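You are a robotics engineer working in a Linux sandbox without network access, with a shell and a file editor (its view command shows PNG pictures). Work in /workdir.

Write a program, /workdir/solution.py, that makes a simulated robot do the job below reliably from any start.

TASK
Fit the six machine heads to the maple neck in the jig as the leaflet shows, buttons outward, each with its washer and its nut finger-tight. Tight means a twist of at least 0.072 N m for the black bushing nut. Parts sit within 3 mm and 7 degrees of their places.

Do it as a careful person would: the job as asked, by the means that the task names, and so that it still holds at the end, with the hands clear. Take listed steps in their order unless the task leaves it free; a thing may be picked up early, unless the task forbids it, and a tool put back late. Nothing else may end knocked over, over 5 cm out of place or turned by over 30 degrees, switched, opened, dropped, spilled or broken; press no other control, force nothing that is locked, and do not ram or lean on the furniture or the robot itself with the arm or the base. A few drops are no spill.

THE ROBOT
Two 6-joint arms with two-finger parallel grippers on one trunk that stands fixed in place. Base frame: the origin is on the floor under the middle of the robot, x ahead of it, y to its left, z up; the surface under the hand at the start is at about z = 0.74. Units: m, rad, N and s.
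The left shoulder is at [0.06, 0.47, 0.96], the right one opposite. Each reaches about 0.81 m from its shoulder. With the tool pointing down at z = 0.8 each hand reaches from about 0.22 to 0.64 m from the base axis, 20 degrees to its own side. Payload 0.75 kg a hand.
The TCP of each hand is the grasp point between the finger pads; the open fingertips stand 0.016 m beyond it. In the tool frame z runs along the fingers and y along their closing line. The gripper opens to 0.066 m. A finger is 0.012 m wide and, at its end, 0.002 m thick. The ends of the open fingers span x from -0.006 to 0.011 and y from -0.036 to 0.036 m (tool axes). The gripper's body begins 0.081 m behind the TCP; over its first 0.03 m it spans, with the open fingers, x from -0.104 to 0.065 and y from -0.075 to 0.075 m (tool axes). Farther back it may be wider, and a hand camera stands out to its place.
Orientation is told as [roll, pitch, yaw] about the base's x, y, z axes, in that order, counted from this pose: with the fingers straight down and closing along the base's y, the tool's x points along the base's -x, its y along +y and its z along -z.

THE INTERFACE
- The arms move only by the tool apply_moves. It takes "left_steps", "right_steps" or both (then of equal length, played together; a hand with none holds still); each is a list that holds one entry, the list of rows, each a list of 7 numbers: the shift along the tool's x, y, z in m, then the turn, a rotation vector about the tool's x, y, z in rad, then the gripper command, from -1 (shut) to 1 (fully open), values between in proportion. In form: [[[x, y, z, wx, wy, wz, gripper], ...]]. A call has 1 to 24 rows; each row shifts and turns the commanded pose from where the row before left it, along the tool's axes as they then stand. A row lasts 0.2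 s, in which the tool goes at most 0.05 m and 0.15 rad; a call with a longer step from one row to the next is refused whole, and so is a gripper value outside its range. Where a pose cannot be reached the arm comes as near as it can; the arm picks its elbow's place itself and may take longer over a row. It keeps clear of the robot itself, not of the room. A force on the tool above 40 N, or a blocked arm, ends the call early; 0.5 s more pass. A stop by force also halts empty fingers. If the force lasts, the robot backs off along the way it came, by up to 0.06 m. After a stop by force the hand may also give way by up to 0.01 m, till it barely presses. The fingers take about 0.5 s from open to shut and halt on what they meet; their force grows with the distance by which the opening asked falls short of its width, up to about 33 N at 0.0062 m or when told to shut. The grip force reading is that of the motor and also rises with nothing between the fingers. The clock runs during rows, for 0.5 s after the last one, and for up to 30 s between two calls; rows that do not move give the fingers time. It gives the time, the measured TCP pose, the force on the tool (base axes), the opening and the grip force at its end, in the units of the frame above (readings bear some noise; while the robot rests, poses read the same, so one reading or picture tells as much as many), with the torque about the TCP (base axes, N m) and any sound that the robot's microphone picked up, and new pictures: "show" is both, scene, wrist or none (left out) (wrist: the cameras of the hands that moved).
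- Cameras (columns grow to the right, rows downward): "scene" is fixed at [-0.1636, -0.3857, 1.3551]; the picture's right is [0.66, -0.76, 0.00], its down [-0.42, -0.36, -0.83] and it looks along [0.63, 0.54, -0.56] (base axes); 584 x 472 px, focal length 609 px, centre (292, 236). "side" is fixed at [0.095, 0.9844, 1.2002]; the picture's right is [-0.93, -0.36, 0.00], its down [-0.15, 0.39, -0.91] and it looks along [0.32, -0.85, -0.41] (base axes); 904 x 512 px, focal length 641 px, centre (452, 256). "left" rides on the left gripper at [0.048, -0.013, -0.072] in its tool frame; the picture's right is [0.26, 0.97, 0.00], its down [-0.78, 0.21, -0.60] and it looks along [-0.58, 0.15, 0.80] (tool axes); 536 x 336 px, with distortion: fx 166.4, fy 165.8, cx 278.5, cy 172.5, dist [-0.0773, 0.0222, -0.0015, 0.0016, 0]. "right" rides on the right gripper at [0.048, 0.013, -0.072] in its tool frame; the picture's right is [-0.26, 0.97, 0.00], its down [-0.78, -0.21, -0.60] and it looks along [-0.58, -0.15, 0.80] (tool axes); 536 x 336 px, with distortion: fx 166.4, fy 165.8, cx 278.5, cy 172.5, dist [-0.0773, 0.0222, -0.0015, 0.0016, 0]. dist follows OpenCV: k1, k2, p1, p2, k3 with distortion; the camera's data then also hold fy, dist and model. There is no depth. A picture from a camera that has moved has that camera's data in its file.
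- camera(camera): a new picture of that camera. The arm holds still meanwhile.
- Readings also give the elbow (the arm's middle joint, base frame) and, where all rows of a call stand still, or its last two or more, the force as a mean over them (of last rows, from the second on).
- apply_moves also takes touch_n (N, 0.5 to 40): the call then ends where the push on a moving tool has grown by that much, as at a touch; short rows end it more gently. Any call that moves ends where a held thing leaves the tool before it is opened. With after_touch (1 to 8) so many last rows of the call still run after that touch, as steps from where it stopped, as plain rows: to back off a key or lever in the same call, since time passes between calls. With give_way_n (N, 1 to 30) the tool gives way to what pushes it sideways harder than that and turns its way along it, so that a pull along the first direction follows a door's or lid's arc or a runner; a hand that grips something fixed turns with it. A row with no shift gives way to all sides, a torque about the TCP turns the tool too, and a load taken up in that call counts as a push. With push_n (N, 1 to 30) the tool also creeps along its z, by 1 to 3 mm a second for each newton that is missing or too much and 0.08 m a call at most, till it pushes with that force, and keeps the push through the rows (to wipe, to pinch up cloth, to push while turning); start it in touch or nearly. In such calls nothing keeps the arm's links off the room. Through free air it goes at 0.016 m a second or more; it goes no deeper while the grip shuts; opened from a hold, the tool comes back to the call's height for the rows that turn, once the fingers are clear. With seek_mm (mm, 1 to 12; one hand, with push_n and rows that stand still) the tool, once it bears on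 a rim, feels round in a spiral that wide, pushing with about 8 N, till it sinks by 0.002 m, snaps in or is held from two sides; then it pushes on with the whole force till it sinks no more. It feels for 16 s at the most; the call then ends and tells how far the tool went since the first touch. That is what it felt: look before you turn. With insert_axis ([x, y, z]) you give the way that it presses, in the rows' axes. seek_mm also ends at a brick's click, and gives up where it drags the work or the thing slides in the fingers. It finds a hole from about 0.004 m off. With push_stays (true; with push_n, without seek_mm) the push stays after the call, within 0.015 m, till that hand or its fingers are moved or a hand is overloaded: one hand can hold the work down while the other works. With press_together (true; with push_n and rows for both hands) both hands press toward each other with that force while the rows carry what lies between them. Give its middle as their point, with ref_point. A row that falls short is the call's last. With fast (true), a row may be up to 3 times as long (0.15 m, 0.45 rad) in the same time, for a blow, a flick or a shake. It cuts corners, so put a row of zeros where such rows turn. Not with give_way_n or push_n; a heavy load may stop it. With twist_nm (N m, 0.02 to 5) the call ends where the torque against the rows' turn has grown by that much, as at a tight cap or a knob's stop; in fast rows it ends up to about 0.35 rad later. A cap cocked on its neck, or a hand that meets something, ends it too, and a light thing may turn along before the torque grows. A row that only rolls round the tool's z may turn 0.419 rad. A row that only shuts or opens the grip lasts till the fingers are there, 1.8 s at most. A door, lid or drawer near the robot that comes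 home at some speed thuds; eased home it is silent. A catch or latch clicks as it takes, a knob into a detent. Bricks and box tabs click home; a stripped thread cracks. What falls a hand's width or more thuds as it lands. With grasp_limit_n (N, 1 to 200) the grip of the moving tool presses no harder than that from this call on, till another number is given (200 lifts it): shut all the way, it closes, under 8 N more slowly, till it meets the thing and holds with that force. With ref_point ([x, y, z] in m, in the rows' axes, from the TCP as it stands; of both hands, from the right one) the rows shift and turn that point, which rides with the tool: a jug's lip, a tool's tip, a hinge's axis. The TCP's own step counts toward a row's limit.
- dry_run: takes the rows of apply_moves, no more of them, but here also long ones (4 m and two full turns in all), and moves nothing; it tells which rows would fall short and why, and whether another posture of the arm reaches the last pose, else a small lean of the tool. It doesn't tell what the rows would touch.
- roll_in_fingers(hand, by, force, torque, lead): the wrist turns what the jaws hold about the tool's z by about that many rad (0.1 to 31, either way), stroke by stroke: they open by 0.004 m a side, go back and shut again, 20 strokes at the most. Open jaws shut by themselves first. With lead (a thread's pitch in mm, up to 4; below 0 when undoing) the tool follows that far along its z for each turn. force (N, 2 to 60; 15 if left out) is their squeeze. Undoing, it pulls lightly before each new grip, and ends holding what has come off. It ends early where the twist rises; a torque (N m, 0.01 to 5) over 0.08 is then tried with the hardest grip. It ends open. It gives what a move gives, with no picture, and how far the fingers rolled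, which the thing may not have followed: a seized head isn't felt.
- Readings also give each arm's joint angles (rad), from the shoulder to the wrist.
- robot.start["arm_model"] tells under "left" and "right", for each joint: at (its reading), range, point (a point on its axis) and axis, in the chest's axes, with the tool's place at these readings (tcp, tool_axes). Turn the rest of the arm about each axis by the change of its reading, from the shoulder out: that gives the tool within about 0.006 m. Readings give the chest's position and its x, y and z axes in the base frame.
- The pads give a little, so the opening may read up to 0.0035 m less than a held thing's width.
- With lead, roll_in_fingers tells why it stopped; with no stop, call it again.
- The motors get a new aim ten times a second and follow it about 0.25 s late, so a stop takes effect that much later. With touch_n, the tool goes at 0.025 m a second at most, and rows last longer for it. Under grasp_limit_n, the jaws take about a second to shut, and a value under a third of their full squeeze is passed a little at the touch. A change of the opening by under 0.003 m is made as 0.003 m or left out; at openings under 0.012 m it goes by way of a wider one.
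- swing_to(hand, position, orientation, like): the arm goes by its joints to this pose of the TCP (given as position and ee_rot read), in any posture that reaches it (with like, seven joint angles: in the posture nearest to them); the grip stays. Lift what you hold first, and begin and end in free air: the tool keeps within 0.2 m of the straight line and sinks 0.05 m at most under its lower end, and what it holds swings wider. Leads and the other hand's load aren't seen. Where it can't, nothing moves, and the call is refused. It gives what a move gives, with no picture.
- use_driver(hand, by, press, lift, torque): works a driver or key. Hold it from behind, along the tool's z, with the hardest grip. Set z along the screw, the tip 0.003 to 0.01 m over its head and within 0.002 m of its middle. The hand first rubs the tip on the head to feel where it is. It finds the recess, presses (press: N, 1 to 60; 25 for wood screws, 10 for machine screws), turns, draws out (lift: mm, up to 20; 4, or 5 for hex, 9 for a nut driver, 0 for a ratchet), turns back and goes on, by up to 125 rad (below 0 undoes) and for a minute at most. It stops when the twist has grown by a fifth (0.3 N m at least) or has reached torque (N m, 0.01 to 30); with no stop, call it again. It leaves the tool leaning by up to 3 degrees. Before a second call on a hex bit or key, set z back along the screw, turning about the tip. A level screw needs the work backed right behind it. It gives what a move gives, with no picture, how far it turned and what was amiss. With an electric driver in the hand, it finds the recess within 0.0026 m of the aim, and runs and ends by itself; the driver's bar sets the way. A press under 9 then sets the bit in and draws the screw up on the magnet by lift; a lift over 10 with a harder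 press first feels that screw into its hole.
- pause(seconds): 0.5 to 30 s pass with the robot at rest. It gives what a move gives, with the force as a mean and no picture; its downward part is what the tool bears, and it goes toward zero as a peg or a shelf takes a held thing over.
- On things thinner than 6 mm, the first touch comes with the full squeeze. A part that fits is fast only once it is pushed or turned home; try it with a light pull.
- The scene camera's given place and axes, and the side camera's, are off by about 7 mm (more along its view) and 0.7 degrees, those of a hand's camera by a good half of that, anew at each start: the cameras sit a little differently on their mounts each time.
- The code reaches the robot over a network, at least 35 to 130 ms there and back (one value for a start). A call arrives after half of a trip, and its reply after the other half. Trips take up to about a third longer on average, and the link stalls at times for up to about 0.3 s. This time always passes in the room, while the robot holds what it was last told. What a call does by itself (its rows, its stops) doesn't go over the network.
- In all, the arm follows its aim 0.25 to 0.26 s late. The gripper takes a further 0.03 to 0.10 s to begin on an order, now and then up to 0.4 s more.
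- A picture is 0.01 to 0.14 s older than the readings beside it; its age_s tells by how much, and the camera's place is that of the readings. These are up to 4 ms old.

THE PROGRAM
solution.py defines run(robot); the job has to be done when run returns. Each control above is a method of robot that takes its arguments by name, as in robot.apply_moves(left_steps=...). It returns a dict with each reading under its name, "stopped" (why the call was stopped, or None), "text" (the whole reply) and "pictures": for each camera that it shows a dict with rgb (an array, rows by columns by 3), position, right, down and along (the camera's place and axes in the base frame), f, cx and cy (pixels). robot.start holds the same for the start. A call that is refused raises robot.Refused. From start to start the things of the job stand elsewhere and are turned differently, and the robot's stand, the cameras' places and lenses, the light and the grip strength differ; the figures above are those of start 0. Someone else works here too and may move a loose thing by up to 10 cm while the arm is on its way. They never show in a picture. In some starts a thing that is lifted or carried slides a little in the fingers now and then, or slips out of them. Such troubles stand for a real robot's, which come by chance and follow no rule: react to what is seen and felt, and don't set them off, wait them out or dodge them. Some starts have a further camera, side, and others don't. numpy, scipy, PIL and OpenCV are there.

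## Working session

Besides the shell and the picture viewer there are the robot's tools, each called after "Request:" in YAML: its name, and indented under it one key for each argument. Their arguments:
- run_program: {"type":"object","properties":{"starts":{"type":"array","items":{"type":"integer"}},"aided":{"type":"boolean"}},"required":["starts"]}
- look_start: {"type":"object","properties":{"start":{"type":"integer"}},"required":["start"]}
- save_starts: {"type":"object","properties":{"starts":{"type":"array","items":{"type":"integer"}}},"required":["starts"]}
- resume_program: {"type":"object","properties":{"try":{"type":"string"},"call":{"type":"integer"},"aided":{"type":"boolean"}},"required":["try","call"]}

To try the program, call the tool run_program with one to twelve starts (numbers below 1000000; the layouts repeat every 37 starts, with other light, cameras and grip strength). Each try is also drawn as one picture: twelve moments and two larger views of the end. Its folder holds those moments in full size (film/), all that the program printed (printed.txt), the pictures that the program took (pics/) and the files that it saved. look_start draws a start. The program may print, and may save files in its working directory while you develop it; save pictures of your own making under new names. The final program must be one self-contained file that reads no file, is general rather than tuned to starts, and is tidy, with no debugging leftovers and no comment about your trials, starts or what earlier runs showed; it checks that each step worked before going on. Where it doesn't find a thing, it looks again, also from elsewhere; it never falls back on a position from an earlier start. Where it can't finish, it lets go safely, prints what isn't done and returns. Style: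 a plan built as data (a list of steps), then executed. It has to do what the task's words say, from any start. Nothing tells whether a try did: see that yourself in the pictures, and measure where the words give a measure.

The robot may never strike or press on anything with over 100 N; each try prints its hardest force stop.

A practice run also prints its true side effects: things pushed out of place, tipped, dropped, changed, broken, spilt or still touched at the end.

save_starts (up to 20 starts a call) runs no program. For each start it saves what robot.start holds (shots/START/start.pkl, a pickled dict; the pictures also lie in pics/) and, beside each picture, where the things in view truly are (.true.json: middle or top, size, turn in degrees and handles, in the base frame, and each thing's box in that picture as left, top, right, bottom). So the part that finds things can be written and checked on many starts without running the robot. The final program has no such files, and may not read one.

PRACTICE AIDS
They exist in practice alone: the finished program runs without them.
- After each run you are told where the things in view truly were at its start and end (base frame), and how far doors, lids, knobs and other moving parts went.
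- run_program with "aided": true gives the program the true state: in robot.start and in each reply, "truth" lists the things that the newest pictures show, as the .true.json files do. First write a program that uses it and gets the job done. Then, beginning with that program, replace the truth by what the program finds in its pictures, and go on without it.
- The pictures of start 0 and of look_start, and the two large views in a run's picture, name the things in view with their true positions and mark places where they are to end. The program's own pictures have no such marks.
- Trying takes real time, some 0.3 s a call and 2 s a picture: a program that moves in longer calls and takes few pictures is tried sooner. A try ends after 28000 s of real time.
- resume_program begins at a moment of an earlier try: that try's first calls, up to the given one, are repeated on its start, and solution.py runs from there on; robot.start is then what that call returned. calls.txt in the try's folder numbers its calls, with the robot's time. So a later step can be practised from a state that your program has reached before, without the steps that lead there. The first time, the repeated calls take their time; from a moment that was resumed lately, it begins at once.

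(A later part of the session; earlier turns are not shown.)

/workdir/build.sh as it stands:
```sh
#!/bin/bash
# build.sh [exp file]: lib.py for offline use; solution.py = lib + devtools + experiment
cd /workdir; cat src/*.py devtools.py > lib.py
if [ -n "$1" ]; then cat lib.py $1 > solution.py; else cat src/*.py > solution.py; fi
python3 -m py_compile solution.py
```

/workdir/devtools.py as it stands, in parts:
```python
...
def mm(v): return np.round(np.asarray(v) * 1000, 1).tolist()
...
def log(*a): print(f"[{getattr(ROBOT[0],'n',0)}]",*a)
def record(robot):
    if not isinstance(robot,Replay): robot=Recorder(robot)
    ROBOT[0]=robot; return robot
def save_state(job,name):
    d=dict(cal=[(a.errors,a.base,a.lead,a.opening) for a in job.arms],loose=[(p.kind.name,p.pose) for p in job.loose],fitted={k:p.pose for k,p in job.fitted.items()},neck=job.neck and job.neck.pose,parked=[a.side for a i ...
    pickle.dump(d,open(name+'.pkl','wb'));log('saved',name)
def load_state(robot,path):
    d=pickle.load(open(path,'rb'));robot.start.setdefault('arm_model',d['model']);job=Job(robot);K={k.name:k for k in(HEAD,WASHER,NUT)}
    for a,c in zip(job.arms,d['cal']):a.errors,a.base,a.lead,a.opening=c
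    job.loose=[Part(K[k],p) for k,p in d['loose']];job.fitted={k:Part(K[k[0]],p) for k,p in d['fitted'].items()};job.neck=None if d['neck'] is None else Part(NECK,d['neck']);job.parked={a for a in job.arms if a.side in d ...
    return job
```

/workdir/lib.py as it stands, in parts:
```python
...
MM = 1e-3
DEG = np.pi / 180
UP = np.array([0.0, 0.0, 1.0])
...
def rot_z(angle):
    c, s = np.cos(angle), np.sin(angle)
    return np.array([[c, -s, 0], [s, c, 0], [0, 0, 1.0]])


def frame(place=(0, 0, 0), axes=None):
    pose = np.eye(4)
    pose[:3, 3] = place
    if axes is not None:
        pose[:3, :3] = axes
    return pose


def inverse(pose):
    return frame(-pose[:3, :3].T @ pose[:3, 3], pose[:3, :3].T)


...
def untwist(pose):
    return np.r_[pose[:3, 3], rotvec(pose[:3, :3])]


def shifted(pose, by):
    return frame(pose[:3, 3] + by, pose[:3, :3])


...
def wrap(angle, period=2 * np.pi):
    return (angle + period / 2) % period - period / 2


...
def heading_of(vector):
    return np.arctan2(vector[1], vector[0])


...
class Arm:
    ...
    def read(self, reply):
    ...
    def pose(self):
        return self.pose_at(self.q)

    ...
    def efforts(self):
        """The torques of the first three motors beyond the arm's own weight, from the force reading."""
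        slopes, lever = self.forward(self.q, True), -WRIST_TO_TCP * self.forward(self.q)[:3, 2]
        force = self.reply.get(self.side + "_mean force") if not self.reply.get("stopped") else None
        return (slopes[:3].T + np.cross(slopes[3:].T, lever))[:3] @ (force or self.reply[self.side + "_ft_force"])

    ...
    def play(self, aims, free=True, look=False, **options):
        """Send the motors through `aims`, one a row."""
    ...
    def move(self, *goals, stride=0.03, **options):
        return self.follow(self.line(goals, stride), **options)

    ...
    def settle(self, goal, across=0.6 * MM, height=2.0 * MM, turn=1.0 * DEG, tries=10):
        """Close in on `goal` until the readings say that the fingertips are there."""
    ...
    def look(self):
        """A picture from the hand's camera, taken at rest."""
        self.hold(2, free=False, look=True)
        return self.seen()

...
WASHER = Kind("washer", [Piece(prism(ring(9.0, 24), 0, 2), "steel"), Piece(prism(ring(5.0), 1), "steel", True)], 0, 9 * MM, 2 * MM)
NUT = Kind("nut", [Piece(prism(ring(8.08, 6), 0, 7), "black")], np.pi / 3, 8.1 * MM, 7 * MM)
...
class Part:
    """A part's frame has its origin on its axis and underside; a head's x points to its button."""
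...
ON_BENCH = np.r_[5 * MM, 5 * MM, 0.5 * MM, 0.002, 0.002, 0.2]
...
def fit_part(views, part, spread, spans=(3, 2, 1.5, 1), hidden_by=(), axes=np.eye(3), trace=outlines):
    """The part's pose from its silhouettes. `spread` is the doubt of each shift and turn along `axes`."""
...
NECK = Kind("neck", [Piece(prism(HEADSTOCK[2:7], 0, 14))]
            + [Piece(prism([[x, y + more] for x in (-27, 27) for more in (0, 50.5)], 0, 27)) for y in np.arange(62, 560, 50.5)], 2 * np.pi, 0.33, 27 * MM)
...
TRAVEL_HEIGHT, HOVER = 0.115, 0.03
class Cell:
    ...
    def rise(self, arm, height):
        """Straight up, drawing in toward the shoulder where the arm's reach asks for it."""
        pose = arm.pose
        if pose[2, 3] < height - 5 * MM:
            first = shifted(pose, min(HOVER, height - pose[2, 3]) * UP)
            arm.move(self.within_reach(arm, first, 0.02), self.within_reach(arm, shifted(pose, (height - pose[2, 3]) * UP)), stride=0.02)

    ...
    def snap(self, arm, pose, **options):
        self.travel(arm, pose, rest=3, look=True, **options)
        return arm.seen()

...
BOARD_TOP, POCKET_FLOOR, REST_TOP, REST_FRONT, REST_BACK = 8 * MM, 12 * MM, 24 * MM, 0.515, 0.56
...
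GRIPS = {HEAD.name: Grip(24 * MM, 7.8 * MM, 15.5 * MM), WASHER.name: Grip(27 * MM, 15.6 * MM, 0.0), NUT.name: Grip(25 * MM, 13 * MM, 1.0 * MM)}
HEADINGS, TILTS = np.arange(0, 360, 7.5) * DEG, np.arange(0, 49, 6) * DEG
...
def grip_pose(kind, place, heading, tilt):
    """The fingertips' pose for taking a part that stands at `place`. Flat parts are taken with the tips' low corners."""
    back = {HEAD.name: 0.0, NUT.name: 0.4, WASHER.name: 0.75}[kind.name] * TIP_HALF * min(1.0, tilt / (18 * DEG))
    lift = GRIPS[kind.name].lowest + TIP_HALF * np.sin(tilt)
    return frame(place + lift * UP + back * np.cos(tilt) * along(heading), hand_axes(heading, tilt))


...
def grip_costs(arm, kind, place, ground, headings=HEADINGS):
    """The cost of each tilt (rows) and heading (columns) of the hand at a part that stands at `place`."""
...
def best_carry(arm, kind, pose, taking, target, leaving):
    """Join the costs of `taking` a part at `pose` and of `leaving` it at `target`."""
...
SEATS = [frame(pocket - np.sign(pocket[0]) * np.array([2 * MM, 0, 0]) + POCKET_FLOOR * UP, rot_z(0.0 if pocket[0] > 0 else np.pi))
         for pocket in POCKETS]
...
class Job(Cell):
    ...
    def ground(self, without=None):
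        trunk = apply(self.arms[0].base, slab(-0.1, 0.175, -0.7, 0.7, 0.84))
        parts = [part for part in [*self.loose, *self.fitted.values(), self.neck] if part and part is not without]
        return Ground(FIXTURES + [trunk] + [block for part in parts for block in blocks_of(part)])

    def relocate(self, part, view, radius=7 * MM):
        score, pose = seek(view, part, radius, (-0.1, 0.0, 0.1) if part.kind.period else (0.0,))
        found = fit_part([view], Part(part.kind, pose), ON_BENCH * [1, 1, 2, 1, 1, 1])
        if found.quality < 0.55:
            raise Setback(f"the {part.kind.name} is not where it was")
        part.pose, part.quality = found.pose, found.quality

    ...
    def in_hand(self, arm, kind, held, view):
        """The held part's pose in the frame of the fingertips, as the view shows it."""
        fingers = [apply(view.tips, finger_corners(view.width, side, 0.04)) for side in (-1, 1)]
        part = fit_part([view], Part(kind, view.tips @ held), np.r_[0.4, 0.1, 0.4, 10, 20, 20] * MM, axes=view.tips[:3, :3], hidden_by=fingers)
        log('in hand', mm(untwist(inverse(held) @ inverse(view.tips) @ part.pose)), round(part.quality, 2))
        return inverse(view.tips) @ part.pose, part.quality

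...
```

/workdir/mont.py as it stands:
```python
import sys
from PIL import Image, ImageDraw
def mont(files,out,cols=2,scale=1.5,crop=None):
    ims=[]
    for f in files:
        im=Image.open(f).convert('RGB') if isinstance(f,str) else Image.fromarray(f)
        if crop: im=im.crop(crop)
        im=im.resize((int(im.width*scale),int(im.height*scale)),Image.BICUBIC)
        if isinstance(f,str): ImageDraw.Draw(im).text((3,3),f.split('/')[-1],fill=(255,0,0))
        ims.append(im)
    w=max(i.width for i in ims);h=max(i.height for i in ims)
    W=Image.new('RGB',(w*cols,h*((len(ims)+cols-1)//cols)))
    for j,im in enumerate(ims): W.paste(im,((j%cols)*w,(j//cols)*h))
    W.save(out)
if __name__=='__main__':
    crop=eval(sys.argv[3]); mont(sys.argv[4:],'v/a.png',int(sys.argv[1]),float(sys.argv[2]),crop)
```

View /workdir/runs/016_start0/film.png

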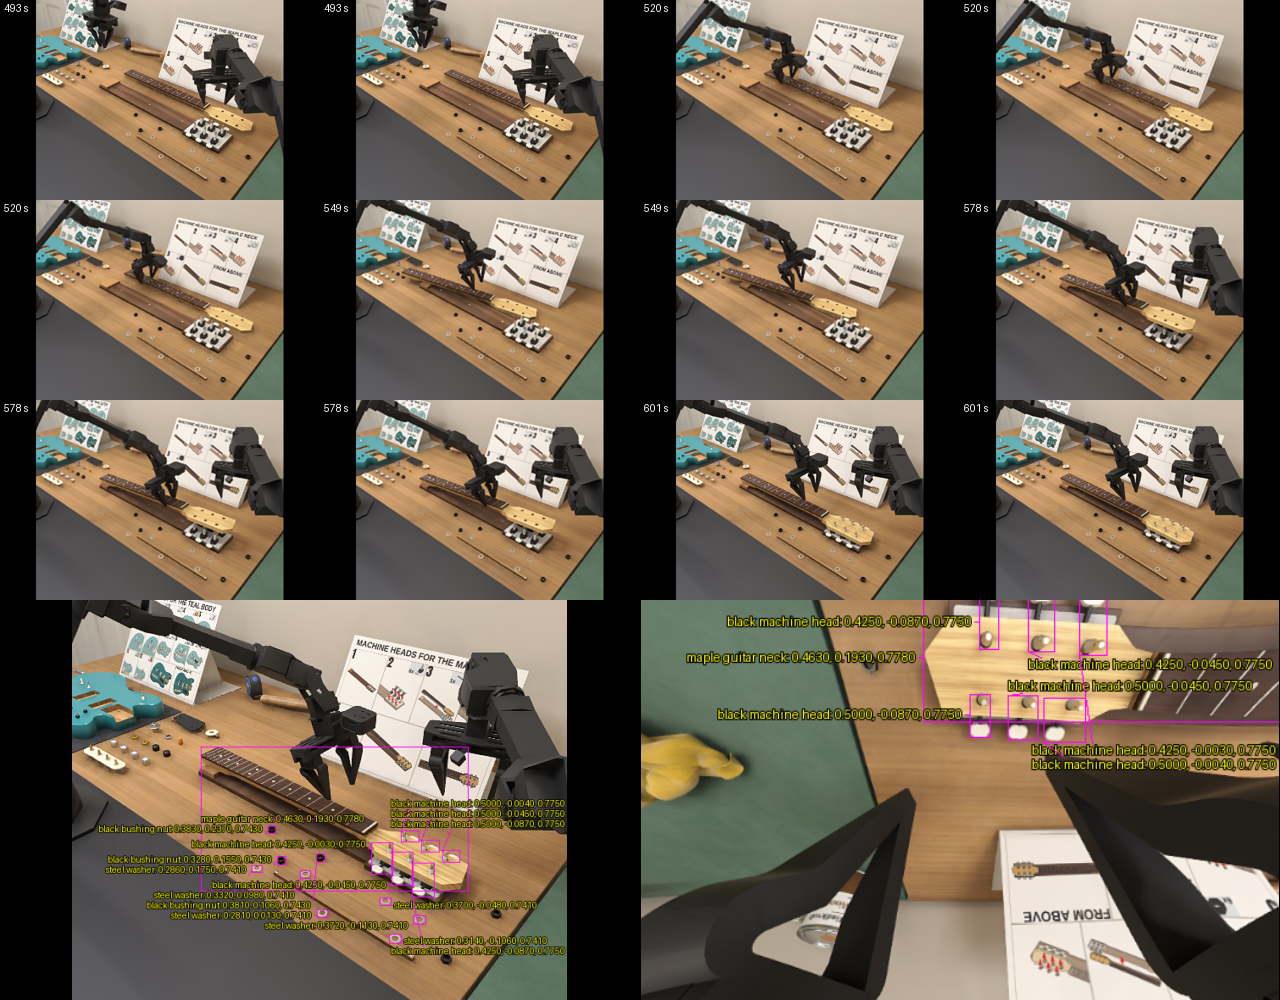

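```bash
cd /workdir && head -8 runs/016_start0/printed.txt | cut -c1-200; ls runs/016_start0/pics | grep png | tr '\n' ' '; tail -4 runs/016_start0/calls.txt
```

```text
[4] neck 0.79 [128.9, -15.1, -0.6, -0.8, -7.4, -3.8] 1.0
[4] hold 0.14 0.44 0 0
[6] hover [0.3, 0.7, -0.8, 0.5, -0.1, -1.4] 0.87
[10] gripped 50.0 [-1.2, -0.2, -2.2]
[11]   carried [1.2, -0.1, -1.0] [0.4, -1.8, -5.3] [ 0.2  4.8 -0.1] 19 50.0 None
[12]   carried [-0.0, 0.3, 0.4] [1.8, -1.7, -7.9] [ 0.3  4.8 -0.1] 18 50.0 None
[13]   carried [-1.3, -1.4, -0.6] [2.8, 1.0, -6.4] [-0.   5.1  2.3] 10 50.0 None
[14]   carried [2.0, -0.2, 0.7] [-0.9, -0.3, -4.1] [ 0.4  4.  -0. ] 13 50.0 None
259_right.png 263_left.png 265_left.png 280_left.png 281_side.png 284_left.png 293_right.png 295_right.png 297_right.png 304_right.png 308_right.png 311_right.png 313_right.png 315_right.png 317_right.png 319_right.png 321_right.png 325_right.png 326_side.png 276 598.4 s apply_moves
277 599.7 s apply_moves
278 600.7 s apply_moves
279 601.0 s camera
```

```bash
cd /workdir
cat > exp.py <<'E'
POSTS=[s[:3,3]*[1,1,0] for s in SEATS]
def pick(j,kind,post,tilt=None):
    options=[]
    for arm in j.arms:
        leaving=grip_costs(arm,kind,post+.04*UP,j.ground())
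        for part in [p for p in j.loose if p.kind is kind]:
            taking=grip_costs(arm,kind,part.place*[1,1,0],j.ground(without=part))
            if tilt is not None:taking[np.abs(TILTS-tilt*DEG)>.01]=np.inf
            options.append((best_carry(arm,kind,part.pose,taking,frame(post),leaving),part,leaving))
    carry,part,leaving=min(options,key=lambda o:o[0].cost);arm=carry.arm
    heading=HEADINGS[leaving[list(TILTS).index(carry.tilt)].argmin()]
    log('carry',kind.name,round(carry.cost,1),arm.side,round(carry.tilt/DEG),round(carry.heading/DEG),round(heading/DEG),mm(part.place))
    grip=GRIPS[kind.name];arm.opening=grip.opening
    def goal():
        h=carry.heading+(wrap(part.yaw-carry.heading+np.pi/6*0,kind.period) if kind is NUT else 0)
        return grip_pose(kind,part.place*[1,1,0],h,carry.tilt)
    above=j.snap(arm,shifted(goal(),HOVER*UP));j.relocate(part,above);log('hover',mm(part.place),round(part.quality,2))
    for height in(22*MM,9*MM,4*MM):arm.move(shifted(goal(),height*UP),stride=.005)
    arm.settle(shifted(goal(),3*MM*UP),across=.9*MM,turn=2*DEG,tries=3)
    arm.move(shifted(goal(),-1*MM*UP),stride=.002,free=False)
    log('down',mm(arm.pose[:3,3]-goal()[:3,3]),np.round(arm.efforts(),1))
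    arm.play([arm.q+arm.lead+[0,.008,0,0,0,0]]*3,free=False,look=True)
    log('press',mm(arm.pose[:3,3]-goal()[:3,3]),np.round(arm.efforts(),1))
    near=arm.seen();found=fit_part([near],part,ON_BENCH*[.3,.3,2,1,1,.2],spans=(2,1.5,1));log('near',mm(found.place-part.place),round(found.quality,2));part.pose=found.pose
    w=arm.grip(0.,force=200);held=inverse(arm.pose)@part.pose;log('gripped',mm(w),mm(held[:3,3]));held[1,3]=0
    j.loose.remove(part)
    turn=heading-heading_of(-arm.pose[:,0]+arm.pose[:,2]*np.sin(carry.tilt))
    axes=rot_z(turn)@part.pose[:3,:3]
    view=j.snap(arm,frame(post+.075*UP,axes)@inverse(held))
    held,_=j.in_hand(arm,kind,held,view)
    seen=fit_part([view],Part(NECK,frame(REST_TOP*UP)),np.r_[3*MM,3*MM,2*MM,.005,.005,.01],(4,3,2,1.5),trace=functools.partial(neck_outlines,reach=.15))
    log('neck',mm(untwist(seen.pose)),round(seen.quality,2))
    return arm,part,held,axes
def run(robot):
    j=load_state(record(robot),'/workdir/runs/016_start0/lowered.pkl');j.neck.pose=frame(REST_TOP*UP)
    for index,tilt,z in((3,0,.049),(0,24,.049),(4,42,.042)):
        post=POSTS[index]
        arm,part,held,axes=pick(j,WASHER,post,tilt)
        at=lambda z:frame(post+z*UP,axes)@inverse(held)
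        arm.move(at(.064),stride=.004);arm.settle(at(.063),across=.6*MM,tries=5)
        arm.move(at(z),stride=.003,free=False);log('at',mm((arm.pose@held)[:3,3]-post));arm.look()
        arm.grip(.024);arm.look();j.rise(arm,.075);arm.look()
        part.pose=frame(post+.038*UP);j.fitted[WASHER.name,index]=part
    save_state(j,'washers')
    post=POSTS[3]
    arm,part,held,axes=pick(j,NUT,post,0)
    at=lambda z:frame(post+z*UP,axes)@inverse(held)
    arm.move(at(.064),stride=.004);arm.settle(at(.063),across=.5*MM,tries=6)
    arm.move(at(.051),stride=.003,free=False);log('at',mm((arm.pose@held)[:3,3]-post));arm.look()
    pickle.dump((held,axes,arm.side),open('held.pkl','wb'));save_state(j,'nut')
    arm.move(at(.044),stride=.002,free=False);log('at',mm((arm.pose@held)[:3,3]-post),arm.efforts());arm.look()
    for k in range(3):
        r=robot.roll_in_fingers(hand=arm.side,by=6.3,force=10,torque=.09,lead=1.0);arm.read(r);log(r['t'],mm(arm.pose[:3,3]-post),mm(arm.width),r['text'][r['text'].index('chest axes')+60:])
        robot.camera(camera=arm.side)
E
./build.sh exp.py
```

```text
(no output)
```

Request:
resume_program:
  try: "016_start0"
  call: 279

```text
start 0: the program crashed; ended at 682 s after 47 calls; force stops 0; side effects: none; picture: runs/017_start0/film.png
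truly, at the start (base frame, m): maple guitar neck middle [0.592, 0.18, 0.753], turned -90.0 degrees; black machine head middle [0.371, 0.18, 0.763], turned -167.0 degrees; steel washer middle [0.286, 0.175, 0.741], turned 82.0 degrees; black machine head middle [0.343, 0.553, 0.763], turned -58.0 degrees; steel washer middle [0.332, 0.098, 0.741], turned 90.0 degrees; black machine head middle [0.335, 0.483, 0.763], turned 79.0 degrees; steel washer middle [0.37, -0.048, 0.741], turned 105.0 degrees; black machine head middle [0.323, 0.3, 0.763], turned -69.0 degrees; steel washer middle [0.372, -0.113, 0.741], turned 55.0 degrees; black machine head middle [0.337, 0.412, 0.763], turned -165.0 degrees; steel washer middle [0.281, 0.013, 0.741], turned 95.0 degrees; black machine head middle [0.373, 0.043, 0.763], turned 131.0 degrees; steel washer middle [0.314, -0.106, 0.741], turned 92.0 degrees; black bushing nut middle [0.328, 0.155, 0.743], turned -115.0 degrees; black bushing nut middle [0.383, 0.237, 0.743], turned -56.0 degrees; black bushing nut middle [0.381, 0.106, 0.743], turned 37.0 degrees
truly, at the end (base frame, m): maple guitar neck middle [0.463, 0.193, 0.778], turned -90.0 degrees; black machine head middle [0.5, -0.087, 0.775], turned -90.0 degrees; steel washer middle [0.286, 0.175, 0.741], turned 82.0 degrees; black machine head middle [0.425, -0.045, 0.775], turned 90.0 degrees; steel washer middle [0.484, -0.087, 0.785], turned 23.0 degrees; black machine head middle [0.5, -0.045, 0.775], turned -90.0 degrees; steel washer middle [0.37, -0.048, 0.741], turned 105.0 degrees; black machine head middle [0.425, -0.003, 0.775], turned 89.0 degrees; steel washer middle [0.445, -0.083, 0.787], turned 99.0 degrees; black machine head middle [0.425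, -0.087, 0.775], turned 90.0 degrees; steel washer middle [0.281, 0.013, 0.741], turned 95.0 degrees; black machine head middle [0.5, -0.003, 0.775], turned -90.0 degrees; steel washer middle [0.314, -0.106, 0.741], turned 92.0 degrees; black bushing nut middle [0.328, 0.155, 0.743], turned -115.0 degrees; black bushing nut middle [0.383, 0.237, 0.743], turned -56.0 degrees; black bushing nut middle [0.381, 0.106, 0.743], turned 37.0 degrees
[0] carry washer 2.5 right 0 52 45 [-90.3, -68.0, -0.5]
[4] hover [-89.2, -67.4, -2.9] 0.88
[8] down [0.5, -0.0, -0.0] [ 0.1 -2.3 -0.2]
[9] press [0.7, -0.1, -0.0] [ 0.1 -5.4 -0.4]
[9] near [1.1, 0.6, -1.1] 0.89
[10] gripped 15.5 [-0.2, 3.3, 3.8]
[12] in hand [0.0, -0.0, -0.0, 0.0, 0.0, 0.0] 0.0
[12] neck [-0.3, -1.3, 24.8, -0.2, -1.7, 9.1] 0.4
[15] at [0.3, 1.1, 53.4]
[20] carry washer 3.7 right 24 98 45 [-129.8, 143.1, 0.2]
[22] hover [-130.4, 144.0, -2.2] 0.88
[27] down [0.1, -1.5, -0.5] [ 0.2 -2.3  0.4]
[28] press [1.4, -0.5, -0.4] [-0.4 -3.5 -0.8]
[28] near [-0.1, 0.4, 0.2] 0.91
[29] gripped 15.1 [3.4, 1.7, 2.5]
[31] in hand [-0.1, 0.4, 1.0, 41.3, 15.9, -0.6] 0.91
[31] neck [1.4, -1.0, 25.1, 4.8, -1.2, 3.0] 0.63
[38] at [0.2, -0.1, 47.4]
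[43] carry washer 5.9 left 42 0 338 [-91.5, -2.6, -0.2]
Traceback (most recent call last):
  File "solution.py", line 1452, in run
    arm,part,held,axes=pick(j,WASHER,post,tilt)
                       ~~~~^^^^^^^^^^^^^^^^^^^^
  File "solution.py", line 1431, in pick
    above=j.snap(arm,shifted(goal(),HOVER*UP));j.relocate(part,above);log('hover',mm(part.place),round(part.quality,2))
                                               ~~~~~~~~~~^^^^^^^^^^^^
  File "solution.py", line 1179, in relocate
    raise Setback(f"the {part.kind.name} is not where it was")
<run_path>.Setback: the washer is not where it was
```

```bash
cd /workdir && python3 mont.py 4 1.6 "(150,0,390,200)" $(ls runs/017_start0/pics/*.png)
```

```text
(no output)
```

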